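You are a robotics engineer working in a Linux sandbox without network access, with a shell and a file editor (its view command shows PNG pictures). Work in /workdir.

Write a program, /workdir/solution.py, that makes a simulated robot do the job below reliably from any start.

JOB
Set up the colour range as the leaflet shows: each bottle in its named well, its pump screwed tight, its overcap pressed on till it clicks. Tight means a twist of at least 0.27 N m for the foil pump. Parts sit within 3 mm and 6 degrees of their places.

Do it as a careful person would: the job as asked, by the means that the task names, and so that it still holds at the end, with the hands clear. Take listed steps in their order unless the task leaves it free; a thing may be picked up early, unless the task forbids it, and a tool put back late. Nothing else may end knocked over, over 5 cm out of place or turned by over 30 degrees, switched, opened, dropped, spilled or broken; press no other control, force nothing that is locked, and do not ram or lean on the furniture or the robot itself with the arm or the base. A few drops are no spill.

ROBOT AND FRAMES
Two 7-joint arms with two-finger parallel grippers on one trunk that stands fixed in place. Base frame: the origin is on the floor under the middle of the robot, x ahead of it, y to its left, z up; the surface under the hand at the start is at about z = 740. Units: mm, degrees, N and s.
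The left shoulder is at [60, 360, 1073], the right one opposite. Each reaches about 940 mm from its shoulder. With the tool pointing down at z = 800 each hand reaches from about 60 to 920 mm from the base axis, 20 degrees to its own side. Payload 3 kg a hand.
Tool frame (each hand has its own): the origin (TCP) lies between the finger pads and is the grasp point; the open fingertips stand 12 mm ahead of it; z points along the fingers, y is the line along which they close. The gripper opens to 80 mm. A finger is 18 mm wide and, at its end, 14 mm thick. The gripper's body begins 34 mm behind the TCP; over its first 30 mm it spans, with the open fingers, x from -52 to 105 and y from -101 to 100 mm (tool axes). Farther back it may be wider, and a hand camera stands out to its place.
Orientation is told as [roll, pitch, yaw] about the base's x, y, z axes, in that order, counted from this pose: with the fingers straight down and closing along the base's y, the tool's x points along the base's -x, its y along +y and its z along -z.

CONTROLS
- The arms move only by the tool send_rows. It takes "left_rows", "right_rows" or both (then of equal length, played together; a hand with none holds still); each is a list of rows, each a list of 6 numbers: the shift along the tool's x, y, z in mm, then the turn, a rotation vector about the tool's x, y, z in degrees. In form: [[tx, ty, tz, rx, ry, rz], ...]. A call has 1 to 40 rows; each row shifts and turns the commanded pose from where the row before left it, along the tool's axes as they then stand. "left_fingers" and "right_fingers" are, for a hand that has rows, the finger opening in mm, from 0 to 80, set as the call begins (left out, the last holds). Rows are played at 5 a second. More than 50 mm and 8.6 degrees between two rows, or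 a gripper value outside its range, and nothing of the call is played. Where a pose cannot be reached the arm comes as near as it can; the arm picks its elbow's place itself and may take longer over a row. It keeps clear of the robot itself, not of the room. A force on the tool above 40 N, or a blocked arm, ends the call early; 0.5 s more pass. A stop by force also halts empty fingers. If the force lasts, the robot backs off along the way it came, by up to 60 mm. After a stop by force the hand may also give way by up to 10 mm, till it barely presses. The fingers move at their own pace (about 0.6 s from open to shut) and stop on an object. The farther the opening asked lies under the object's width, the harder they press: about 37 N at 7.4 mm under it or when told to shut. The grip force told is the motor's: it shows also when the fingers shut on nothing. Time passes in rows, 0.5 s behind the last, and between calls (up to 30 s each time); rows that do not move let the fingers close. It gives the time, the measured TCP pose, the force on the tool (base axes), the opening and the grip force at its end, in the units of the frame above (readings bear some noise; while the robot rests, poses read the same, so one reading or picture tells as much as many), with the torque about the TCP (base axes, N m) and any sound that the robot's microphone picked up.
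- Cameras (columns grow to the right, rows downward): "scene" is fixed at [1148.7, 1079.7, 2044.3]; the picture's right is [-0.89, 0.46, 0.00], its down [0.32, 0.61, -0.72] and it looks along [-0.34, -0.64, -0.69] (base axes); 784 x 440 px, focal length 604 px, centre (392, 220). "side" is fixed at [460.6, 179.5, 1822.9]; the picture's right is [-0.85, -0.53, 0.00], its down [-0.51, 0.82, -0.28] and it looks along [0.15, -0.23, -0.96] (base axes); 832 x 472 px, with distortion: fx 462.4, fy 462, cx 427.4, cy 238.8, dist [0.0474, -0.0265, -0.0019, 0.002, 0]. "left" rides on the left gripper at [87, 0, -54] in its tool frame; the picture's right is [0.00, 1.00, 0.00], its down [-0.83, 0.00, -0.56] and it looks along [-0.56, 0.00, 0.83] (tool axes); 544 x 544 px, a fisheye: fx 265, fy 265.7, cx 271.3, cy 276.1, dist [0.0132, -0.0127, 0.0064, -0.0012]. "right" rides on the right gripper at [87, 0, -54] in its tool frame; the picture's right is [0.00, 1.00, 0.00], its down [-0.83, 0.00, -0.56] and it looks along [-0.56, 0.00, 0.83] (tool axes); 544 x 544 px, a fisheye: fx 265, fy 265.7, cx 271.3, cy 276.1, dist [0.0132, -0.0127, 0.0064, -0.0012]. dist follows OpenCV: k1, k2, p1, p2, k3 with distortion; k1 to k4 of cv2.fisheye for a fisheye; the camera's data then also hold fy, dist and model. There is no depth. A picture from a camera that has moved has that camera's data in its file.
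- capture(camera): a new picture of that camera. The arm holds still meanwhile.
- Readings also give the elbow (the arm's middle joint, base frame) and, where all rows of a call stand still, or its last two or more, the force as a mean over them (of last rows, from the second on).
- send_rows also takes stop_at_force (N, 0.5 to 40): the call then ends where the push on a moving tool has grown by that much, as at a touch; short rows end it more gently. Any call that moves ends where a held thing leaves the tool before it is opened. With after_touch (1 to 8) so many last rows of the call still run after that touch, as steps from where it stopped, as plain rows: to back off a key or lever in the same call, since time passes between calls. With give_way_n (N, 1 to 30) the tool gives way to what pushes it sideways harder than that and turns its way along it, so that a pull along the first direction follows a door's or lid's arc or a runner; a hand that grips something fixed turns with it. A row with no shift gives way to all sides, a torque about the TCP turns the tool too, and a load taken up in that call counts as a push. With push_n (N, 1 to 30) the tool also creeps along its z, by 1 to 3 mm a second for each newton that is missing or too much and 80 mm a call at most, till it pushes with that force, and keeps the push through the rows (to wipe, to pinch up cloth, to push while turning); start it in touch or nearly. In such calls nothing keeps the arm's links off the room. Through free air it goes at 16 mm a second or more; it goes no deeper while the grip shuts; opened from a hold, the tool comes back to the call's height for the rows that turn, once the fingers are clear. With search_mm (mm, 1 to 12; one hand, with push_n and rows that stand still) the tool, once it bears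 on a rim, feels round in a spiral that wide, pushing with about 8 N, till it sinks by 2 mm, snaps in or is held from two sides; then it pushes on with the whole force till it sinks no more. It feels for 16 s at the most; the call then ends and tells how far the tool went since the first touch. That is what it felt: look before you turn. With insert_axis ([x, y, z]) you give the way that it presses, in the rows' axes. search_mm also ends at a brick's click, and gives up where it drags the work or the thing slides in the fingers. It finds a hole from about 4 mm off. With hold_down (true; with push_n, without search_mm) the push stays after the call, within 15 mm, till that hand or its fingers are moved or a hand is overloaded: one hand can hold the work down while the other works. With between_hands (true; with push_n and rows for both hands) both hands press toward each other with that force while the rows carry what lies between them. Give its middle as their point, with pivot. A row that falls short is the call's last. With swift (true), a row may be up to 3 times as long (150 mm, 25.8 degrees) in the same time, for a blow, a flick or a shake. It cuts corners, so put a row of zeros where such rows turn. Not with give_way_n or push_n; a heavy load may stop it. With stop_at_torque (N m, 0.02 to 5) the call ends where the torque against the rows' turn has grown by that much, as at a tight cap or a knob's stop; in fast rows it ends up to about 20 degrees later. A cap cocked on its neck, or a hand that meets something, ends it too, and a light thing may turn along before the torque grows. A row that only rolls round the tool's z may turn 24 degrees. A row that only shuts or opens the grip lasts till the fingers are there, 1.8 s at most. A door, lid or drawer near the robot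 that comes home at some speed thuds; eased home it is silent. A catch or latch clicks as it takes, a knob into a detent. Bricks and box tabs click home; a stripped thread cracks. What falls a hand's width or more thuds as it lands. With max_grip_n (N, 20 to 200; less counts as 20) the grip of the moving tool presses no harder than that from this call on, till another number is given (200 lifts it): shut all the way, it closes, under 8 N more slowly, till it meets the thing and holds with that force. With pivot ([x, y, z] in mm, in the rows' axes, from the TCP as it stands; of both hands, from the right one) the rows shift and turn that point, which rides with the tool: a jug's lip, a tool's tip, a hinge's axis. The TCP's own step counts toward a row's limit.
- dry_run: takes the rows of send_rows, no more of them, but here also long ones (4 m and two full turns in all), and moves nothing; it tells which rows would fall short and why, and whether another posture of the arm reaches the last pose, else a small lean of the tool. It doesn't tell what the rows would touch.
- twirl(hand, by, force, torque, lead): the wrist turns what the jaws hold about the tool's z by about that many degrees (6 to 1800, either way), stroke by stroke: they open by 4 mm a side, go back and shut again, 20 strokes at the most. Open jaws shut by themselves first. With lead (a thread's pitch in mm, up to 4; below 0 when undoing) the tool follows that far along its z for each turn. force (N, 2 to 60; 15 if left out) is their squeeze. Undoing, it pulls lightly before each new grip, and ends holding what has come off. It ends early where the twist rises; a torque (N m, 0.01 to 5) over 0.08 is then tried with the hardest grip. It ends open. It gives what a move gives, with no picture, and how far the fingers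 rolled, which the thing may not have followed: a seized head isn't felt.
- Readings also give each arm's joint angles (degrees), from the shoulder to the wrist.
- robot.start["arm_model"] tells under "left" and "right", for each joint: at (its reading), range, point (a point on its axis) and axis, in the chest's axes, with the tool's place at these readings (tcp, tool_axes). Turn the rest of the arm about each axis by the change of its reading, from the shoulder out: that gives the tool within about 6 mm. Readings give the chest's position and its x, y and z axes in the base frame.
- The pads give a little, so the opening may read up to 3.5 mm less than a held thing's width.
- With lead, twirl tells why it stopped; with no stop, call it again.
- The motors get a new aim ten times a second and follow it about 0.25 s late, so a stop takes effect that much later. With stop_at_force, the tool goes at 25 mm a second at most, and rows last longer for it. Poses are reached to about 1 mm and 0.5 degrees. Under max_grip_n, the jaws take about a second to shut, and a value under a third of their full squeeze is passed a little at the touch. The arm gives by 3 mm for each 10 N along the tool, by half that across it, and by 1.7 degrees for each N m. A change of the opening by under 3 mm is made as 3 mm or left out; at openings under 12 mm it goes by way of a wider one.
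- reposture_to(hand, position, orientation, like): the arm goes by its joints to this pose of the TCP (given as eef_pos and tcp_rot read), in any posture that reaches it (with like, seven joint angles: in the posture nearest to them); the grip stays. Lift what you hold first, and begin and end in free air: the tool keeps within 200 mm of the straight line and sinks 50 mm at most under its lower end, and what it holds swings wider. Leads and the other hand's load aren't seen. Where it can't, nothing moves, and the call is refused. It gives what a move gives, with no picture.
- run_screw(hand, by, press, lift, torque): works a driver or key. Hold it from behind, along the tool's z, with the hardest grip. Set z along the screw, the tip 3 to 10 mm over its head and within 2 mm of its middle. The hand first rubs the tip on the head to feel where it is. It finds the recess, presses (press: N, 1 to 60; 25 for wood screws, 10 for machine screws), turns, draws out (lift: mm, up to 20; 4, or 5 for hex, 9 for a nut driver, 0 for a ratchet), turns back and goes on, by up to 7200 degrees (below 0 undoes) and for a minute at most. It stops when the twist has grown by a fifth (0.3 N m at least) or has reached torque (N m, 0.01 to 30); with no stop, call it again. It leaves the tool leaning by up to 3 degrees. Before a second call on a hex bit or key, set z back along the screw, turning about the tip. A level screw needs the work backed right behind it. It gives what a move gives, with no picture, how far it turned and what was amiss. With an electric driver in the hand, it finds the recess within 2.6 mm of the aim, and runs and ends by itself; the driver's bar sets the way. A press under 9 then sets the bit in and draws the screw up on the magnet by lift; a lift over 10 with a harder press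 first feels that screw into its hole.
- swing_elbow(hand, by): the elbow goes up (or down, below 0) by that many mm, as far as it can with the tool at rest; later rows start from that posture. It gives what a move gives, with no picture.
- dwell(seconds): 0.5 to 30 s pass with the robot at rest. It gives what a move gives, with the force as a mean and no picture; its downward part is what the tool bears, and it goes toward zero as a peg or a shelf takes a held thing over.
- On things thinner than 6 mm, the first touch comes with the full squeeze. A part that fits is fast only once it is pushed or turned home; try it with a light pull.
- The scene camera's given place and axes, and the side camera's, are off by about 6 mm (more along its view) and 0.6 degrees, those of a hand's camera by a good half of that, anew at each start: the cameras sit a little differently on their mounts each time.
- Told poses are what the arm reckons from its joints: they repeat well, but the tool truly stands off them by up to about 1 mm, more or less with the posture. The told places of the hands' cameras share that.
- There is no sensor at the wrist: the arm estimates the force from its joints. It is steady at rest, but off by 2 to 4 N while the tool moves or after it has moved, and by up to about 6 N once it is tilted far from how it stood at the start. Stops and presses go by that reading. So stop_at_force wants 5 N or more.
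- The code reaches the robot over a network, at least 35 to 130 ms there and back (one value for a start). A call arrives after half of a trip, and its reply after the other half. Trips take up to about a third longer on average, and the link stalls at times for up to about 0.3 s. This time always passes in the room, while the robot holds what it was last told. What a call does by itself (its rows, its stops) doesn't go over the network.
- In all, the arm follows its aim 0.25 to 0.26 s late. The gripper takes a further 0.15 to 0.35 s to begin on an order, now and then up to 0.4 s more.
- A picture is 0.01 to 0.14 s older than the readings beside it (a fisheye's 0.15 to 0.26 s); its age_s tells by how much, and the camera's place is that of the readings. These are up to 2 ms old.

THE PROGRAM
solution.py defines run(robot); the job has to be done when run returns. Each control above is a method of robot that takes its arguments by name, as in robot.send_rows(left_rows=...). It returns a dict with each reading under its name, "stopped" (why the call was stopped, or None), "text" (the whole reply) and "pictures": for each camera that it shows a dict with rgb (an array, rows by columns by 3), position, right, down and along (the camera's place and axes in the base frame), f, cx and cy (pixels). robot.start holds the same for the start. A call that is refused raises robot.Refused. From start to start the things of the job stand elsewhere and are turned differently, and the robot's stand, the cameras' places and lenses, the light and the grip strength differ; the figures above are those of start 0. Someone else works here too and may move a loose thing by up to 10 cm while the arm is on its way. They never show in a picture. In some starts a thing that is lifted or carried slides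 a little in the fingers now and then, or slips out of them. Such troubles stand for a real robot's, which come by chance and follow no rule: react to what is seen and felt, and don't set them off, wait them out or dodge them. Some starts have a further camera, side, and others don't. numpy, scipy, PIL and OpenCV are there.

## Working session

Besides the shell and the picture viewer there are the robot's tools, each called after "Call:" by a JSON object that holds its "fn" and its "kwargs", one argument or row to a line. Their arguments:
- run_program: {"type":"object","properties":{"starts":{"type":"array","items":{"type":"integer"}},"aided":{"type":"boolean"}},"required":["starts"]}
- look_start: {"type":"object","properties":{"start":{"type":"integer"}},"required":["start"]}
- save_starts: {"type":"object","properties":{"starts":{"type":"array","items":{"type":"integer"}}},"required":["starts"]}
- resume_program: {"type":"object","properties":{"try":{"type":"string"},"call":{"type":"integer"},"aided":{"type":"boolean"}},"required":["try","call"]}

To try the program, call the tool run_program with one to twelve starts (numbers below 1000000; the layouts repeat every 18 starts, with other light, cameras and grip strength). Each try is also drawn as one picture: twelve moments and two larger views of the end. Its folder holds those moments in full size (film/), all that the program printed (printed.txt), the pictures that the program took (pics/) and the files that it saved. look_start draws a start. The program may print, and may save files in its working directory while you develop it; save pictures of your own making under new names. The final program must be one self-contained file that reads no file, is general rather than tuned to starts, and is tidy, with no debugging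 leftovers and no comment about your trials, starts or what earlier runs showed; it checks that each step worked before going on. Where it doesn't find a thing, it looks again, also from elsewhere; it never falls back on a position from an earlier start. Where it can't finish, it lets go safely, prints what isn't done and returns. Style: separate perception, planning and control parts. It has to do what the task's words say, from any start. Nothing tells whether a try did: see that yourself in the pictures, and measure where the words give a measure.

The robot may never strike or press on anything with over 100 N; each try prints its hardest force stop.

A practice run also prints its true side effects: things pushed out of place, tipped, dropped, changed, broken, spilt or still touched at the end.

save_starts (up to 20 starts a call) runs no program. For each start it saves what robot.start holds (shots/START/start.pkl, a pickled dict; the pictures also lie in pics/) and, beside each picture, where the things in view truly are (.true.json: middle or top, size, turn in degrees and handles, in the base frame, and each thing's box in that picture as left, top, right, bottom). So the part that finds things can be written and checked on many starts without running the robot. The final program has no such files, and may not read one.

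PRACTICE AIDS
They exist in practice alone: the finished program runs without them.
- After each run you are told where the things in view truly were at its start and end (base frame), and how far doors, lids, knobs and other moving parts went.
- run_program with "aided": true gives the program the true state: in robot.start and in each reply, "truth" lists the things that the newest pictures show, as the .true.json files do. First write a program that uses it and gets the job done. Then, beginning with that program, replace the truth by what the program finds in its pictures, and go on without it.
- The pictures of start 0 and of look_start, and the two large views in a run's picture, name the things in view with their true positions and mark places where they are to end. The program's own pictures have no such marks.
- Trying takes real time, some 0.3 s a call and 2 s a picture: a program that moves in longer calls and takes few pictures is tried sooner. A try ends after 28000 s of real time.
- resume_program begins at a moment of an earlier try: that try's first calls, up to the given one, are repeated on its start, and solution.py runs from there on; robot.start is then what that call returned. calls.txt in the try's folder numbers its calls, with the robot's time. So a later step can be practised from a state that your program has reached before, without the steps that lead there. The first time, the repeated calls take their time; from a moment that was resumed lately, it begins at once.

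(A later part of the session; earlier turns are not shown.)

```bash
cd /workdir && cat src/b4_looks.py dev/log.py dev/drop.py; sed -n 1,80p src/b1_view.py; ls; ls runs 2>/dev/null | tail -20
```

```text
# Each bottle's look against the plinth's white: how milky it is, and how much redder than blue.
TINTS = {"black": (0.07, 0.05), "white": (0.62, 0.0), "blue": (0.26, -0.7), "amber": (0.06, 0.5), "clear": (0.36, 0.0)}


def white_point(world, views):
    spots = world.station.outer(grid([27], np.linspace(-155, 155, 15), [0]))
    pixels = [view.project(spots) for view in views]
    return np.median(np.vstack([view.sample(view.rgb, at)[view.sees(at)] for view, at in zip(views, pixels)]), 0)


def tint_misfit(bottle, views, white):
    """How unlike each colour of the range the bottle looks."""
    colours = []
    for view in views:
        sideways = unit(np.cross(bottle.axis, bottle.middle - view.pose.p))
        pixels = view.project(bottle.point(np.linspace(10, 80, 8))[:, None] + np.outer([-9, -4, 4, 9], sideways))
        if np.linalg.norm(bottle.middle - view.pose.p) < 470:
            colours.append(view.sample(view.rgb, pixels)[view.sees(pixels)] / white)
    red, _, blue = np.vstack(colours).T
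    milky = np.quantile(np.minimum(red, blue) - 1.5 * np.maximum(red - blue, 0), 0.35)
    redness = math.log(np.median(red) / np.median(blue))
    return np.array([(3 * (max(milky, 0.05) - m)) ** 2 + (2 * (redness - r)) ** 2 for m, r in map(TINTS.get, WELL_NAMES)])


def name_bottles(world):
    """Shares out the colours that are not yet in the wells among the loose bottles."""
    bottles = world.all_loose(BOTTLE)
    free = [i for i, well in enumerate(world.wells) if not well.has(BOTTLE)]
    if bottles:
        for row, column in zip(*linear_sum_assignment([bottle.tints[free] for bottle in bottles])):
            bottles[row].colour = WELL_NAMES[free[column]]


def openness(cap, view):
    """How much more of the ground shows through an overcap's far end than through its two walls; and how far to trust it."""
    ray = cap.middle - view.pose.p
    onward = cap.axis * np.sign(dot(ray, cap.axis))
    sideways = unit(np.cross(onward, ray))
    below = np.cross(sideways, onward)
    below *= np.sign(dot(below, ray))
    spread = np.linspace(-7.5, 7.5, 11)[:, None, None]
    chord, depth = cap.middle + 13.5 * onward + spread * sideways, np.sqrt(10.3 ** 2 - spread ** 2) * below
    around = cap.middle + 11 * onward + 16 * heading(np.linspace(-110, 110, 24)) @ frame(ray, onward).T
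    smooth = cv2.GaussianBlur(view.rgb.astype(np.float32), (0, 0), 0.7)
    mouth, wall, ground = (view.sample(smooth, view.project(points)) for points in (
        chord + depth * np.linspace(-0.3, 0.55, 4)[:, None], chord + depth - onward * np.linspace(2.5, 6, 4)[:, None], around))
    veil = np.median(wall, (0, 1)) - np.median(ground, 0)
    contrast = max(veil @ veil, 25.0 ** 2)
    clutter = np.ptp(np.quantile(ground @ veil, [0.1, 0.9])) / contrast
    return np.clip(np.median((wall - mouth).mean(1) @ veil) / contrast, -0.1, 0.4), 1 / (1 + clutter ** 2)


def foot_is_open(cap, views):
    """Above 0 if a lying overcap's foot looks like its open end, below 0 if its top does."""
    vote = 0.0
    for view in views:
        ray = cap.middle - view.pose.p
        slant = dot(unit(ray), cap.axis)
        if 0.2 < abs(slant) < 0.62 and np.linalg.norm(ray) < 330 and view.sees(view.project(cap.hulls()[0])).all():
            share, trust = openness(cap, view)
            vote -= np.sign(slant) * trust * (share - 0.15)
    return vote


# ---------------- development aids (not part of the final file)
import pickle, json, time, traceback, builtins, functools
from PIL import Image
np.set_printoptions(precision=1, suppress=True, linewidth=220)
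def log(*a):
    with open('log.txt', 'a') as f: f.write(' '.join(str(x) for x in a) + '\n')
DEV = {'n': 0, 'calls': 0, 'truth': None, 'stack': []}
SH = {'display bottle': BOTTLE, 'foil pump': PUMP, 'pump overcap': CAP}
def r1(x): return np.round(np.asarray(x, float), 1).tolist()
def near_truth(point, shape=None, T=None):
    T = [t for t in (T or DEV['truth'] or []) if t['name'] in SH and shape in (None, SH[t['name']])]
    return min(T, key=lambda t: np.linalg.norm(np.array(t['centre']) - point), default=None)
def centre(part): return part.point((part.shape.top + part.shape.bottom) / 2 - 7 * (part.shape is PUMP))
def versus(part):
    t = near_truth(centre(part), part.shape)
    return '' if t is None else f"true-err {r1(centre(part) - t['centre'])} tilt {t['tilt']} yaw {t['yaw']}"
_call = Link.call
def _logged(self, control, **kw):
    r = _call(self, control, **kw); DEV['calls'] += 1
    DEV['truth'] = r.get('truth') or DEV['truth']
    side = kw.get('hand') or ('left' if 'left_rows' in kw else 'right' if 'right_rows' in kw else None)
    known = ('time', 'left_', 'right_', 'chest', 'left j', 'right j')
    extra = [x[:150] for x in r['text'].split('\n') if x and not x.startswith(known + ('stops so far',))]
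    if side:
        opts = {k.split('_')[-1]: v for k, v in kw.items() if not k.endswith('rows') and k not in ('hand', 'position', 'orientation', 'like')}
        hand = DEV['job'].arms.hands[side]; more = ''
        if hand.load is not None: more = versus(hand.load.carried_by(hand.pose))
        elif 'screw' in DEV['stack'] and DEV['truth']:
            p, b = near_truth(hand.pose.p - 55 * UP, PUMP), near_truth(hand.pose.p - 65 * UP, BOTTLE)
            if p and b: more = f"pump {p['centre']} bottle {b['centre'][:2]} yaw {b['yaw']} tilt {b['tilt']} rel {(b['yaw'] - p['yaw']) % 360}"
        log('  ', DEV['calls'], side[0], control if control != 'send_rows' else len(kw[side + '_rows']), opts or '', 't', r['time'], 'p', r[side + '_eef_pos'], 'r', np.array(r[side + '_tcp_rot']).round(), 'q7', round(r[side + '_joint angles'][6]),
            'F', r[side + '_ft_force'], 'Tz', r[side + '_torque'][2], 'w', r[side + '_width'], 'g', r[side + '_grip_force'], more, extra or '')
    elif extra: log('  ', DEV['calls'], control, extra)
    return r
Link.call = _logged
def _saved(self):
    if DEV['n'] >= DEV.get('budget', 330): raise KeyError('picture budget spent')
    self.rest(); r = self.link.robot.capture(camera=self.side); p = r['pictures'][self.side]; DEV['n'] += 1; DEV['calls'] += 1
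    DEV['truth'] = r.get('truth') or DEV['truth']; job = DEV['job']
    rec = {k: v for k, v in p.items() if k != 'rgb'}
    rec.update(side=self.side, tool=tuple(self.pose), width=self.width, truth=DEV['truth'], mounts=job.eyes.mounts, station=job.world and tuple(job.world.station),
               load=self.load and (self.load.shape.name, self.load.foot, self.load.axis), tag=tuple(DEV['stack']), call=DEV['calls'],
               parts=job.world and [(q.shape.name, q.foot.copy(), q.axis.copy(), q.colour) for q in job.world.parts])
    pickle.dump(rec, open(f"v{DEV['n']:03d}.pkl", 'wb')); Image.fromarray(p['rgb']).save(f"v{DEV['n']:03d}.png")
    log('   pic', DEV['n'], self.side)
    return p
Hand.picture = _saved
_can = Hand.can_follow
def _can_logged(self, path, last):
    ok = _can(self, path, last); DEV['calls'] += 1
    if not ok: log('   dry run falls short', self.side, r1(last.p))
    return ok
Hand.can_follow = _can_logged
def brief(x):
    if isinstance(x, Part): return f"{x}@{r1(x.middle)}ax{np.round(x.axis, 2).tolist()}"
    if isinstance(x, Transfer):
        g = x.grip.held; return f"T({brief(x.part)} -> {r1(x.goal.middle)} {x.pick.side} phi {np.degrees(np.arctan2(g.axis[0], -g.axis[2])) if abs(g.axis[1]) < .5 else 999:.0f} cost {x.cost:.1f})"
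    if isinstance(x, Well): return x.name
    if isinstance(x, Shape): return x.name
    if isinstance(x, Exception): return repr(x)
    return ''
def traced(cls, *names):
    for name in names:
        def wrap(f, name=name):
            @functools.wraps(f)
            def g(self, *a, **k):
                log('>' * (len(DEV['stack']) + 1), name, *filter(None, map(brief, a))); DEV['stack'].append(name)
                try: return f(self, *a, **k)
                finally: DEV['stack'].pop()
            return g
        setattr(cls, name, wrap(getattr(cls, name)))
traced(Job, 'stand_bottle', 'fit_pump', 'fit_cap', 'lay_aside')
traced(Skills, 'pick', 'put_down', 'insert', 'work_in', 'let_stand', 'screw', 'press')
traced(Eyes, 'survey', 'orient', 'search_near', 'inspect')
_note = Eyes.note
def _noted(self, *a):
    DEV['stack'].append('note')
    try: return _note(self, *a)
    finally: DEV['stack'].pop()
Eyes.note = _noted
traced(Handling, 'refuge')
_stack = refit_stack
def refit_stack(well, views, others, floor):
    s, q = _stack(well, views, others, floor); b = well.parts[0]
    log('   stack', well.name, len(well.parts), 'moved', r1(s[:2]), 'q %.2f' % q, versus(replace(b, foot=b.foot + s))); return s, q
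_held = refit_held
def refit_held(held, views):
    h, g = _held(held, views); tool = views[-1].tool
    log('   held', held.shape.name, 'gain %.2f' % g, 'moved', r1(centre(h) - centre(held)), 'swung %.1f' % angle_between(h.axis, held.axis), 'before', versus(held.carried_by(tool)), 'after', versus(h.carried_by(tool))[:28]); return h, g
_fit = Eyes.fit
def _fit_logged(self, part, views, reach):
    t = _fit(self, part, views, reach); f = t.part
    if t.proof > 0.02 or DEV['stack'][-1:] != ['note']: log('   refit', brief(f), 'moved', r1(f.middle - part.middle), 'q %.2f proof %.2f' % (t.certainty, t.proof), versus(f))
    return t
Eyes.fit = _fit_logged
_find = find_parts
def find_parts(world, shape, lying, views, area):
    found = _find(world, shape, lying, views, area); log('   find', shape.name, lying, len(views), [(r1(t.part.middle[:2]), round(float(t.proof), 2)) for t in distinct(found)[:world.missing(shape) + 2]]); return found
_open = foot_is_open
def foot_is_open(cap, views):
    v = _open(cap, views); t = near_truth(cap.middle, CAP)
    log('   vote %.2f' % v, len(views), '' if t is None else 'truth says %+d' % -np.sign(heading(t['yaw']) @ cap.axis)); return v
def print(*a):
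    builtins.print(*a); log('!!', *a)
    if 'slipped' in str(a[0]) or 'not where' in str(a[0]): DEV['report'] = True
    if str(a[0]).startswith('Cannot go on'): log(traceback.format_exc())
_elbow = Planner.elbow_up
def _elbow_logged(self, side, pose, now):
    q = _elbow(self, side, pose, now)
    if q is not None: log('   elbow_up', side, np.degrees(now).round(), '->', np.degrees(q).round())
    return q
Planner.elbow_up = _elbow_logged
_leaf = locate_leaflet
def locate_leaflet(station, views):
    l = _leaf(station, views); log('   station', r1(station.p), 'leaflet', l and (r1(station.inner(l.p)), r1(bearing(l.R[:, 0])))); return l
_above = Arms.go_above
def _above_logged(self, stop, opening=None):
    h = _above(self, stop, opening); log('   above', h.side, 'q', np.degrees(h.joints).round(), 'elbow', h._reading('elbow'), 'cost %.1f' % stop.cost); return h
Arms.go_above = _above_logged
_init = Job.__init__
def _init_logged(self, robot): DEV['job'] = self; DEV['truth'] = robot.start.get('truth'); _init(self, robot)
Job.__init__ = _init_logged
_run = run
def run(robot):
    t0 = time.time()
    try: _run(robot)
    except Exception: log(traceback.format_exc()); builtins.print('crashed', traceback.format_exc()[-300:])
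    log('end; real', round(time.time() - t0), 'pics', DEV['n'], 'calls', DEV['calls'])
_near = Eyes.search_near
def _near_logged(self, point):
    try: return _near(self, point)
    finally:
        for t in DEV['truth'] or []:
            if t['name'] in SH and all(np.linalg.norm(centre(p) - t['centre']) > 6 for p in self.world.parts if p.shape is SH[t['name']]):
                log('!! UNFOUND', t['name'], t['centre'], 'local', r1(self.world.station.inner(np.array(t['centre']))), 'tilt', t['tilt'], 'yaw', t['yaw'], t['foot_top_z'])
Eyes.search_near = _near_logged
_add = World.add
def _add_logged(self, part):
    if 'survey' not in DEV['stack']: log('!! found', brief(part), 'local', r1(self.station.inner(part.middle)), versus(part))
    return _add(self, part)
World.add = _add_logged


# ---------------- fault injection: lets parts fall on their way, to practise finding them again
DEV['budget'] = 520
_play, _pick_plain = Hand.play, Skills.pick
def _pick_drop(self, transfer):
    rng = DEV.setdefault('rng', np.random.default_rng(int(abs(self.arms.link.robot.start['left_eef_pos'][0]) * 10)))
    done = DEV.setdefault('dropped', Counter()); shape = transfer.part.shape
    DEV['drop'] = None
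    if rng.random() < 0.45 and done[shape] < 3:
        DEV['drop'] = int(rng.integers(3, 27)); done[shape] += 1
    return _pick_plain(self, transfer)
Skills.pick = _pick_drop
def _play_drop(self, rows, fingers=None, **options):
    if self.load is not None and DEV.get('drop') is not None and not options:
        k = DEV['drop']
        if k < len(rows):
            DEV['drop'] = None
            if k: _play(self, rows[:k], fingers)
            log('!! INJECT', self.load.shape.name, r1(DEV['job'].world.station.inner(self.load.carried_by(self.pose).middle)))
            _play(self, rows[k:k + 3] + [self.STILL], self.width + 14)
            raise Trouble('slipped (injected)')
        DEV['drop'] -= len(rows)
    return _play(self, rows, fingers, **options)
Hand.play = _play_drop


# ======================================================================================
# Perception: pictures, the station, the cameras' mounts, and the parts
# ======================================================================================

class View:
    """A picture with its camera. Of a hand's camera, it also knows what the hand itself hides."""

    def __init__(self, picture, tool=None, opening=80.0, load=None):
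        self.rgb = np.ascontiguousarray(picture["rgb"])
        axes = np.array([picture["right"], picture["down"], picture["along"]], float).T
        self.told = Pose(np.array(picture["position"], float), Rotation.from_matrix(axes).as_matrix())
        self.pose = self.told
        self.tool, self.opening = tool, opening
        self.loads = [] if load is None else [load.carried_by(tool)]
        self.focal = np.array([picture["f"], picture.get("fy", picture["f"])])
        self.centre = np.array([picture["cx"], picture["cy"]])
        self.fisheye = picture.get("model") == "fisheye"
        self.distortion = np.array(picture.get("dist", np.zeros(5)), float)
        self.valid = self._unhidden(opening)
        self._edges = {}

    def mounted(self, error):
        """The camera's pose, given how it is shifted (mm) and turned (degrees) on its mount."""
        return Pose(self.told.outer(error[:3]), self.told.R @ Rotation.from_rotvec(error[3:], degrees=True).as_matrix())

    def from_tool(self):
        """The same view, told in the tool's frame, with nothing held in the way."""
        view = copy.copy(self)
        view.pose, view.loads = Pose(self.tool.inner(self.pose.p), self.tool.R.T @ self.pose.R), []
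        return view

    def project(self, points, pose=None):
        local = (self.pose if pose is None else pose).inner(points)
        x, y, z, k = local[..., 0], local[..., 1], local[..., 2], self.distortion
        if self.fisheye:
            off_axis = np.hypot(x, y) + 1e-9
            angle = np.arctan2(off_axis, z)
            square = np.minimum(angle * angle, 2.5)
            scale = angle * (1 + square * (k[0] + square * (k[1] + square * (k[2] + square * k[3])))) / off_axis
        else:
            z = np.maximum(z, 1.0)
            square = np.minimum((x * x + y * y) / (z * z), 1.5)
            scale = (1 + square * (k[0] + square * k[1])) / z
        return np.stack([x * scale, y * scale], -1) * self.focal + self.centre

    def _unhidden(self, opening):
        valid = np.full(self.rgb.shape[:2], 1, np.uint8)
        if self.fisheye:
            rim = ndimage.binary_opening(self.rgb.max(2) < 6, iterations=2, border_value=1)
            rows, columns = np.indices(valid.shape)
            valid[rim & (np.hypot(columns - self.centre[0], rows - self.centre[1]) > 270)] = 0
            valid = cv2.erode(valid, np.ones((9, 9), np.uint8))
        if self.tool is not None:
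            for block in finger_blocks(opening):
                corners = self.project(self.tool.outer(grid(*block)))
                cv2.fillConvexPoly(valid, cv2.convexHull(corners.astype(np.int32)), 0)
            palm = self.project(self.tool.outer(grid([20], np.linspace(-200, 200, 41), [-33])))
            cv2.fillPoly(valid, [np.vstack([palm, [[900, 900], [-400, 900]]]).astype(np.int32)], 0)
            valid = cv2.erode(valid, np.ones((11, 11), np.uint8))
        valid[[0, -1]] = 0
        valid[:, [0, -1]] = 0
        return valid

    def sees(self, pixels):
        cells = np.rint(pixels).astype(np.intp)
        height, width = self.valid.shape
        return self.valid[np.clip(cells[..., 1], 0, height - 1), np.clip(cells[..., 0], 0, width - 1)] > 0

    @staticmethod
    def sample(image, pixels):
        """The image's values at pixel places of any shape."""
        flat = pixels.reshape(-1, 2).astype(np.float32)
        block = np.zeros((-(-len(flat) // 1024) * 1024, 2), np.float32)
        block[:len(flat)] = flat
        values = cv2.remap(image, block.reshape(-1, 1024, 2), None, cv2.INTER_LINEAR, borderMode=cv2.BORDER_REPLICATE)
        return values.reshape(-1, *image.shape[2:])[:len(flat)].reshape(*pixels.shape[:-1], *image.shape[2:])

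    def grey(self, blur=0.7):
base.py
build.py
cam.py
caprows.pkl
crops.py
data.py
dev
ed.py
ex1.py
ex10.py
ex11.py
ex12.py
ex2.py
ex3.py
ex4.py
ex5.py
ex6.py
ex7.py
ex8.py
ex9.py
fit0.py
jobsim.py
kin.py
lay.py
leaf.py
leaflets.pkl
meas.py
mont.py
pics
prof.py
runs
scr.py
scr2.py
scr3.py
shots
sol.py
solution.py
src
src_v1
src_v2
src_v3
start0
sv
t1.py
t10.py
t11.py
t12.py
t13.py
t14.py
t15.py
t16.py
t17.py
t18.py
t19.py
t2.py
t20.py
t21.py
t22.py
t23.py
t24.py
t25.py
t26.py
t27.py
t28.py
t29.py
t3.py
t4.py
t5.py
t6.py
t7.py
t8.py
t9.py
t_kin.py
truth.py
v
vg.py
028_start7
029_start7
030_start36
030_start37
030_start38
030_start39
030_start40
030_start41
030_start43
030_start44
030_start46
030_start47
030_start50
030_start52
031_start56
031_start58
031_start61
031_start63
031_start66
031_start69
```

```bash
cd /workdir/runs && for s in 38 39 41 44 47; do echo "== $s"; n=$(grep -n "slipped" 030_start$s/log.txt | head -1 | cut -d: -f1); sed -n "$((n-7)),$((n+1))p" 030_start$s/log.txt | cut -c1-260; grep -c "^>> pick" 030_start$s/log.txt; done
```

```text
== 38
   647 r 7 {'force': 7.0} t 915.1 p [637.1, -376.7, 883.3] r [  0.   0. -45.] q7 39 F [-0.8, 0.8, 0.0] Tz 0.08 w 41.0 g 0.0  
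   648 r 4 {'n': 20.0, 'fingers': 0.0} t 917.4 p [637.2, -376.7, 883.4] r [  0.   0. -45.] q7 39 F [-0.7, 0.7, 0.1] Tz 0.07 w 26.1 g 20.7  
   649 r 4 {'n': 200.0, 'fingers': 0.0} t 918.8 p [637.2, -376.7, 883.3] r [  0.   0. -45.] q7 39 F [-0.5, 0.7, 0.2] Tz 0.07 w 26.0 g 32.9  
   650 r 11  t 921.5 p [636.9, -376.9, 1005.2] r [  0.   0. -45.] q7 42 F [-1.0, -0.4, -0.2] Tz -0.2 w 26.0 g 33.3 true-err [0.9, -0.7, -0.1] tilt 0 yaw -90.0 
>> insert clear
   652 r 2  t 922.7 p [637.2, -376.3, 1035.1] r [  0.   0. -45.] q7 42 F [1.0, -0.2, -0.5] Tz -0.08 w 26.0 g 33.8 true-err [0.1, -0.2, -0.2] tilt 0 yaw -90.0 
   653 r 8  t 924.3 p [717.5, -266.9, 1042.0] r [ -1.  -1. -53.] q7 60 F [-1.1, 0.7, 0.8] Tz -0.06 w 0.0 g 26.5 true-err [-37.4, -174.1, 156.7] tilt 0 yaw -15.0 ['heard: thud', 'stopped in row 5 (right hand): the held thing left the tool; the commanded pose is
!! the pump slipped out of the right hand; trying anew
   654 r 4 {'fingers': 41.0} t 926.1 p [717.4, -267.4, 1041.9] r [ -1.  -1. -53.] q7 60 F [-0.3, 0.0, 0.1] Tz -0.08 w 41.4 g 0.0  
10
== 39
   pic 32 right
   refit blue bottle@[399.2, 117.2, 812.5]ax[0.0, 0.0, 1.0] moved [0.4, -0.0, 0.0] q 0.23 true-err [0.2, 0.2, 0.5] tilt 0 yaw -131.0
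   148 r 1  t 193.7 p [399.1, 117.6, 893.9] r [ -0.   0. -15.] q7 68 F [0.7, 1.0, 0.0] Tz 0.12 w 42.0 g 0.0  
   149 r 7 {'force': 7.0} t 195.7 p [399.2, 116.9, 868.2] r [  0.  -0. -15.] q7 67 F [-0.2, 1.7, 0.5] Tz 0.0 w 42.0 g 0.1  
   150 r 4 {'n': 20.0, 'fingers': 0.0} t 197.8 p [399.3, 117.2, 868.8] r [  0.  -0. -15.] q7 67 F [-0.4, 0.7, 2.8] Tz 0.0 w 22.6 g 17.8  
   151 r 4 {'n': 200.0, 'fingers': 0.0} t 199.2 p [399.3, 117.2, 868.8] r [  0.  -0. -15.] q7 67 F [-0.3, 0.7, 2.8] Tz 0.0 w 22.6 g 29.6  
   152 r 2  t 200.4 p [399.3, 117.5, 888.0] r [  0.  -0. -15.] q7 68 F [-0.4, 1.9, -0.9] Tz -0.01 w 12.6 g 0.1 true-err [1.2, 0.7, 19.7] tilt 0 yaw -128.0 ['stopped in row 2 (right hand): the held thing left the tool; the commanded pose is now the measured one
!! the blue bottle slipped out of the right hand; trying anew
   153 r 4 {'fingers': 42.0} t 202.2 p [399.3, 117.5, 888.1] r [  0.  -0. -15.] q7 68 F [-0.4, 1.9, -0.8] Tz -0.01 w 42.0 g 0.0  
3
== 41
   120 l 7 {'force': 7.0} t 158.5 p [712.8, 226.2, 868.2] r [ 0.  0. 45.] q7 53 F [-0.8, 0.3, 0.6] Tz 0.21 w 42.2 g 0.0  
   121 l 4 {'n': 20.0, 'fingers': 0.0} t 160.7 p [713.0, 226.2, 869.0] r [ 0.  0. 45.] q7 53 F [-0.9, 0.7, 2.2] Tz 0.05 w 22.6 g 20.8  
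   122 l 4 {'n': 200.0, 'fingers': 0.0} t 162.1 p [713.0, 226.1, 869.0] r [ 0.  0. 45.] q7 53 F [-0.9, 0.6, 2.2] Tz 0.05 w 22.6 g 34.1  
   123 l 2  t 163.0 p [713.0, 226.8, 887.7] r [ 0.  0. 45.] q7 53 F [0.4, 0.5, -1.8] Tz -0.3 w 22.6 g 33.7 true-err [1.2, 0.0, 0.2] tilt 0 yaw 143.0 
>> insert white
   125 l 7  t 165.1 p [713.6, 226.9, 1032.9] r [ 0.  0. 45.] q7 54 F [-0.2, 1.8, -0.1] Tz -0.16 w 22.2 g 34.0 true-err [0.7, 0.2, 0.4] tilt 0 yaw 143.0 
   126 l 7  t 166.4 p [716.9, 147.6, 1033.9] r [ 0.  0. 44.] q7 60 F [-0.8, 0.3, -0.1] Tz 0.03 w 0.0 g 26.2 true-err [13.0, 49.9, 157.4] tilt 0 yaw -110.0 ['heard: thud', 'stopped in row 3 (left hand): the held thing left the tool; the commanded pose is now th
!! the white bottle slipped out of the left hand; trying anew
   127 l 4 {'fingers': 42.0} t 168.3 p [716.9, 147.7, 1033.9] r [ 0.  0. 45.] q7 61 F [-0.7, 0.5, 0.1] Tz 0.02 w 41.8 g 0.1  
2
== 44
   89 l 12  t 122.0 p [675.2, 15.5, 796.3] r [-0. 15. 12.] q7 33 F [-1.1, 1.2, 1.6] Tz 0.15 w 36.7 g 0.1  
   pic 22 left
   refit overcap@[674.3, 14.4, 761.5]ax[0.98, 0.2, 0.0] moved [1.5, -0.6, 0.0] q 0.44 true-err [0.3, -0.6, 0.5] tilt 90 yaw -168.0
   92 l 1  t 124.2 p [677.2, 15.1, 792.3] r [-0. 15. 12.] q7 32 F [-0.1, 2.2, 1.5] Tz 0.12 w 36.7 g 0.1  
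   93 l 7 {'force': 7.0} t 126.2 p [676.6, 15.3, 766.5] r [-0. 15. 12.] q7 32 F [-0.6, 1.7, 0.2] Tz 0.18 w 36.7 g 0.1  
   94 l 4 {'n': 20.0, 'fingers': 0.0} t 128.6 p [676.6, 15.3, 766.5] r [-0. 15. 12.] q7 32 F [-0.5, 1.6, 0.3] Tz 0.19 w 21.8 g 18.3  
   95 l 2  t 129.6 p [676.4, 15.5, 786.1] r [ 0. 15. 12.] q7 32 F [1.1, 2.3, -1.6] Tz 0.13 w 22.1 g 0.2 true-err [-0.0, 0.0, 0.1] tilt 90 yaw -34.0 
!! the overcap slipped out of the left hand; trying anew
   96 l 4 {'fingers': 37.0} t 131.3 p [676.7, 15.1, 786.8] r [ 0. 15. 12.] q7 32 F [0.8, 2.6, -2.7] Tz 0.08 w 37.0 g 0.1  
0
== 47
   188 l 7 {'force': 7.0} t 267.8 p [690.5, 360.0, 868.2] r [ 0. -0. 60.] q7 66 F [2.1, 1.3, -1.8] Tz 0.0 w 43.3 g 0.0  
   189 l 4 {'n': 20.0, 'fingers': 0.0} t 270.2 p [690.5, 359.9, 868.6] r [ 0. -0. 60.] q7 66 F [0.5, 1.3, -0.2] Tz -0.07 w 22.2 g 18.3  
   190 l 4 {'n': 200.0, 'fingers': 0.0} t 271.6 p [690.5, 359.9, 868.6] r [ 0. -0. 60.] q7 66 F [0.4, 1.5, -0.2] Tz -0.07 w 22.2 g 35.5  
   191 l 2  t 272.6 p [690.0, 360.0, 888.5] r [ 0. -0. 60.] q7 65 F [1.5, 0.7, -1.3] Tz -0.06 w 22.2 g 36.1 true-err [0.0, 0.1, 0.4] tilt 0 yaw 70.0 
>> insert amber
   193 l 7  t 274.7 p [690.8, 359.6, 1033.3] r [ 0. -0. 60.] q7 63 F [2.1, 0.2, -0.5] Tz -0.19 w 22.2 g 35.9 true-err [-0.2, -0.3, 0.2] tilt 0 yaw 70.0 
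   194 l 15  t 277.1 p [679.2, 77.7, 1035.3] r [-0.  0. 14.] q7 45 F [1.7, 1.1, -1.9] Tz 0.02 w 0.0 g 28.2 true-err [73.9, -20.7, 159.2] tilt 0 yaw 94.0 ['heard: thud', 'stopped in row 10 (left hand): the held thing left the tool; the commanded pose is now the
!! the amber bottle slipped out of the left hand; trying anew
   195 l 4 {'fingers': 42.0} t 279.1 p [679.6, 77.7, 1035.7] r [-0.  0. 14.] q7 45 F [0.2, 0.3, -1.7] Tz 0.0 w 42.1 g 0.1  
4
```

```bash
cd /workdir && sed -n 80,212p src/b1_view.py; cat jobsim.py | head -120
```

```text
    def grey(self, blur=0.7):
        return cv2.GaussianBlur(self.rgb.astype(np.float32).mean(2), (0, 0), blur)

    def edges(self, blur):
        """Each pixel's edge as a vector at twice its normal's angle; its length is up to 1, faint or strong."""
        if blur not in self._edges:
            smooth = cv2.GaussianBlur(np.sqrt(self.rgb.astype(np.float32) + 12), (0, 0), blur)
            dx, dy = cv2.Scharr(smooth, -1, 1, 0), cv2.Scharr(smooth, -1, 0, 1)
            doubled = np.stack([(dx * dx - dy * dy).sum(2), (2 * dx * dy).sum(2)], -1)
            strength = np.sqrt(np.linalg.norm(doubled, axis=-1)) + 1e-6
            grain = np.quantile(strength[self.valid > 0], 0.3)
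            nearby = cv2.GaussianBlur(cv2.dilate(strength, np.ones((5, 5), np.uint8)), (0, 0), 1.0)
            self._edges[blur] = doubled / (strength * (np.maximum(nearby, strength) + 4 * grain))[..., None]
        return self._edges[blur]

    def support(self, points, tangents, blur):
        """How well the picture shows an edge along each tangent (-1 to 1), and which points it can see."""
        pixels = self.project(points)
        along = self.project(points + tangents) - pixels
        edge = self.sample(self.edges(blur), pixels)
        x, y = along[..., 0], along[..., 1]
        return (edge[..., 0] * (y * y - x * x) - edge[..., 1] * 2 * x * y) / (x * x + y * y + 1e-9), self.sees(pixels)


def plinth_pattern(yaw, cell):
    """The plinth's top as seen from above: bright, with dark wells, on a dark mat."""
    x, y = np.meshgrid(np.arange(-140, 141, cell), np.arange(-196, 197, cell), indexing="ij")
    local = np.stack([x, y, np.zeros_like(x)], -1) @ turn(UP, yaw)
    in_well = (np.linalg.norm(local[..., None, :] - WELLS, axis=-1) < WELL_RADIUS).any(-1)
    return (PLINTH.holds(local) & ~in_well).astype(np.float32), PLINTH.holds(local, 14).astype(np.float32)


def locate_station(views):
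    """The rough pose of the station, or None: where the views best match the plinth's pattern."""
    cell = 4.0
    xs, ys = np.arange(150, 1200, cell), np.arange(-800, 800, cell)
    plane = grid(xs, ys, [PLINTH_HEIGHT]).reshape(len(xs), len(ys), 3)
    flats = []
    for view in views:
        pixels = view.project(plane)
        flats.append(np.log(view.sample(view.grey(), pixels) + 20))
    best, station = 0.0, None
    for yaw in np.arange(-27.0, 28.0, 3.0):
        pattern, mask = plinth_pattern(yaw, cell)
        matches = [cv2.matchTemplate(flat, pattern, cv2.TM_CCOEFF_NORMED, mask=mask) for flat in flats]
        matches = [ndimage.maximum_filter(np.where(np.abs(m) <= 1, m, 0), 3).clip(0) for m in matches]
        score = ndimage.gaussian_filter(sum(match ** 3 for match in matches), 1.0)
        row, column = np.unravel_index(score.argmax(), score.shape)
        if score[row, column] > best:
            best = score[row, column]
            station = Pose(plane[row + pattern.shape[0] // 2, column + pattern.shape[1] // 2], turn(UP, yaw))
    return station if best > 0.3 else None


class Edges(NamedTuple):
    """Points on edges between bright and dark: the edge's direction at each, and the way to its dark side."""
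    points: np.ndarray
    along: np.ndarray
    darker: np.ndarray

    def carried_by(self, pose):
        return Edges(pose.outer(self.points), self.along @ pose.R.T, self.darker @ pose.R.T)


def straight_edges(corners, spacing, dark):
    """The edges from corner to corner, which turn dark toward the given point."""
    pieces = []
    for a, b in itertools.pairwise(corners):
        points = a + np.linspace(0.1, 0.9, int(np.linalg.norm(b - a) / spacing))[:, None] * (b - a)
        pieces.append((points, np.tile(unit(b - a), (len(points), 1)), unit(dark - points)))
    return Edges(*map(np.vstack, zip(*pieces)))


def plinth_edges():
    """The rim of the plinth's top and those of its wells, in the station's frame."""
    rim = straight_edges([*PLINTH.corners, PLINTH.corners[0]], 12, np.zeros(3))
    circle = heading(np.arange(0, 360, 15))
    wells = [(well + WELL_RADIUS * circle, np.cross(circle, UP), -circle) for well in WELLS]
    return Edges(*map(np.vstack, zip(rim._replace(darker=-rim.darker), *wells)))


def pad_edges(opening):
    """The outlines of both black finger pads, in the tool's frame."""
    pads = [(PAD_OUTLINE + [0, opening / 2, 0]) * [1, sign, 1] for sign in (1, -1)]
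    return Edges(*map(np.vstack, zip(*(straight_edges(pad, 0.6, pad[:-1].mean(0) * [1, 0.9, 1]) for pad in pads))))


def find_steps(view, pose, edges, reach):
    """Near each point of the edges, the place in the picture where it turns dark most sharply; its normal; if it does."""
    pixels = view.project(edges.points, pose)
    along = unit(view.project(edges.points + 0.5 * edges.along, pose) - pixels)
    normal = along[:, ::-1] * [1, -1]
    normal *= np.sign(dot(view.project(edges.points + 0.5 * edges.darker, pose) - pixels, normal))[:, None]
    offsets = np.arange(-reach - 1, reach + 1.01, 0.5)
    profile = view.sample(view.grey(), pixels[:, None] + normal[:, None] * offsets[:, None])
    fall = profile[:, :-2] - profile[:, 2:]
    peak, each = fall[:, 1:-1].argmax(1) + 1, np.arange(len(pixels))
    before, at, after = fall[each, peak - 1], fall[each, peak], fall[each, peak + 1]
    fine = np.clip(0.5 * (before - after) / np.minimum(before - 2 * at + after, -1e-6), -1, 1)
    return pixels + normal * (offsets[peak + 1] + 0.5 * fine)[:, None], normal, at > 4


def calibrate(station, views):
    """Fits the station's pose and each hand camera's mount to the plinth and the finger pads in {side: views}.

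    Returns the station, the mounts' errors, and each view's misfit in pixels.
    """
    plinth = plinth_edges()
    shots = [(slice(4 + 6 * i, 10 + 6 * i), view, pad_edges(view.opening).carried_by(view.tool))
             for i, side in enumerate(views) for view in views[side]]
    x = np.r_[station.p, bearing(station.R[:, 0]), np.zeros(6 * len(views))]
    spread = np.tile([4, 4, 6, 0.3, 0.3, 0.3], len(views))

    def misfits(x):
        rims = Pose(x[:3], turn(UP, x[3])).outer(plinth.points)
        return [dot(view.project(np.vstack([rims, pads.points]), view.mounted(x[mount])) - found, normal)[used]
                for (mount, view, pads), (found, normal, used) in zip(shots, steps)]

    for stage, reach in enumerate((14, 10, 6, 3, 3, 2, 2)):
        rims, steps = plinth.carried_by(Pose(x[:3], turn(UP, x[3]))), []
        for mount, view, pads in shots:
            far, near = (find_steps(view, view.mounted(x[mount]), *both) for both in ((rims, reach), (pads, 3 * reach)))
            found, normal, used = map(np.concatenate, zip(far, near))
            steps.append((found, normal, used & np.r_[view.sees(far[0]), np.full(len(pads.points), stage > 2)]))
        # The views tell the height only weakly: where they agree with the table's known height, it is kept.
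        free = np.ones(len(x))
        if reach <= 2 and abs(x[2] - PLINTH_HEIGHT) < 4:
            x[2], free[2] = PLINTH_HEIGHT, 0
        x = x + free * least_squares(
            lambda step: np.concatenate(misfits(x + free * step) + [(x + step)[4:] / spread]), 0 * x,
            loss="soft_l1" if stage < 4 else "cauchy", f_scale=0.5).x
    mounts = {side: x[4 + 6 * i:10 + 6 * i] for i, side in enumerate(views)}
    return Pose(x[:3], turn(UP, x[3])), mounts, [np.median(np.abs(m)) if len(m) > 30 else np.inf for m in misfits(x)]
"""kinematic dry run of the whole job: planning + routes + code paths, no pictures"""
import sol,sys,time,pickle,traceback,copy
from sol import *
import t13
import warnings; warnings.simplefilter('ignore'); np.set_printoptions(precision=1,suppress=True,linewidth=200)
LEAF=pickle.load(open('leaflets.pkl','rb'))
class Fake:
    class Refused(Exception): pass
    def __init__(s):
        s.start=dict(t13.start); s.r=dict(s.start); s.r['text']=''; s.r['stopped']=None; s.ch={k:Chain(s.start,k) for k in SIDES}; s.rows=0; s.calls=0; s.bad=0
        for c in s.ch.values(): c.low=c.low-c.MARGIN; c.high=c.high+c.MARGIN
        s.pose={k:Pose(np.array(s.r[k+'_eef_pos']),Rotation.from_euler('xyz',s.r[k+'_tcp_rot'],degrees=True).as_matrix()@Hand.DOWNWARD) for k in SIDES}
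    def setp(s,k,p,R,q):
        s.pose[k]=Pose(p,R); s.r=dict(s.r); s.r[k+'_eef_pos']=p.tolist(); s.r[k+'_tcp_rot']=Rotation.from_matrix(R@Hand.DOWNWARD).as_euler('xyz',degrees=True).tolist(); s.r[k+'_joint angles']=np.degrees(q).tolist()
    def send_rows(s,**kw):
        k='left' if 'left_rows' in kw else 'right'; p,R=s.pose[k]; q=np.radians(s.r[k+'_joint angles']); s.calls+=1
        for row in kw[k+'_rows']:
            row=np.array(row); assert np.linalg.norm(row[:3])<=50 and np.linalg.norm(row[3:])<=(24 if abs(row[:5]).max()<1e-9 or abs(row[3:5]).max()<1e-9 else 8.6),row
            p,R=p+R@row[:3],R@Rotation.from_rotvec(row[3:],degrees=True).as_matrix(); s.rows+=1
            if abs(row).max()>0:
                qq,m=s.ch[k]._descend(Pose(p[None],R[None]),q[None],6,False); q=qq[0]
                if m[0]>3: s.bad+=1
        s.setp(k,p,R,q); s.r['stopped']='torque' if 'stop_at_torque' in kw else None
        if k+'_fingers' in kw: s.r[k+'_width']=kw[k+'_fingers']; s.r[k+'_grip_force']=0
        return s.r
    def dwell(s,**kw): return s.r
    def dry_run(s,**kw): return {'text':''}
    def reposture_to(s,hand,position,orientation,like):
        s.setp(hand,np.array(position),Rotation.from_euler('xyz',orientation,degrees=True).as_matrix()@Hand.DOWNWARD,np.radians(like)); OUT.append('RP'); return s.r
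OUT=[]
def sink(self,point):
    self.shift(point-self.aim.p); return 3.0 if sys._getframe(1).f_code.co_name in('lower','press','put_down') else 0.
Hand.sink=sink
def grasp(self,fit):
    r=self.link.readings; r[self.side+'_width']=fit.width; r[self.side+'_grip_force']=20; return True
Hand.grasp=grasp
def bear(self,*a): self.link.snaps+=1
Hand.bear_down=bear
Eyes.view=lambda s,h:1; Eyes.confirm=lambda *a:None; Eyes.measure=lambda *a:True; Eyes.check_grip=lambda *a:None
sol.foot_is_open=lambda c,v:1.0 if len(v)>1 else 0.
_pick=Skills.pick
def pick(self,t):
    OUT.append(f"{t.part.shape.name[0]}{'*' if 'lay_aside' in [f.name for f in traceback.extract_stack()] else ''}[{t13.show(t).replace('phi ','').replace('cost ','').split(' pick')[0]}]"); return _pick(self,t)
Skills.pick=pick
sol.print=lambda *a:OUT.append('!!'+str(a[0]))
for s in map(int,sys.argv[1:]):
    OUT.clear(); t0=time.time(); f=Fake(); job=Job(f); w=t13.world_of(s)
    l=LEAF.get(s) if isinstance(LEAF,dict) else LEAF[s]
    w.leaflet=Pose(*l) if l is not None else Pose(w.station.outer([140.,0,-29.5]),np.eye(3))
    for p in w.loose: p.oriented=p.shape is not CAP
    job.eyes.get_bearings=lambda: setattr(job.arms,'world',w)
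    try: job.work(); job.finish()
    except Exception: traceback.print_exc()
    print(s,' '.join(OUT),'rows',f.rows,'calls',f.calls,'bad',f.bad,'t',round(time.time()-t0),flush=True)
```

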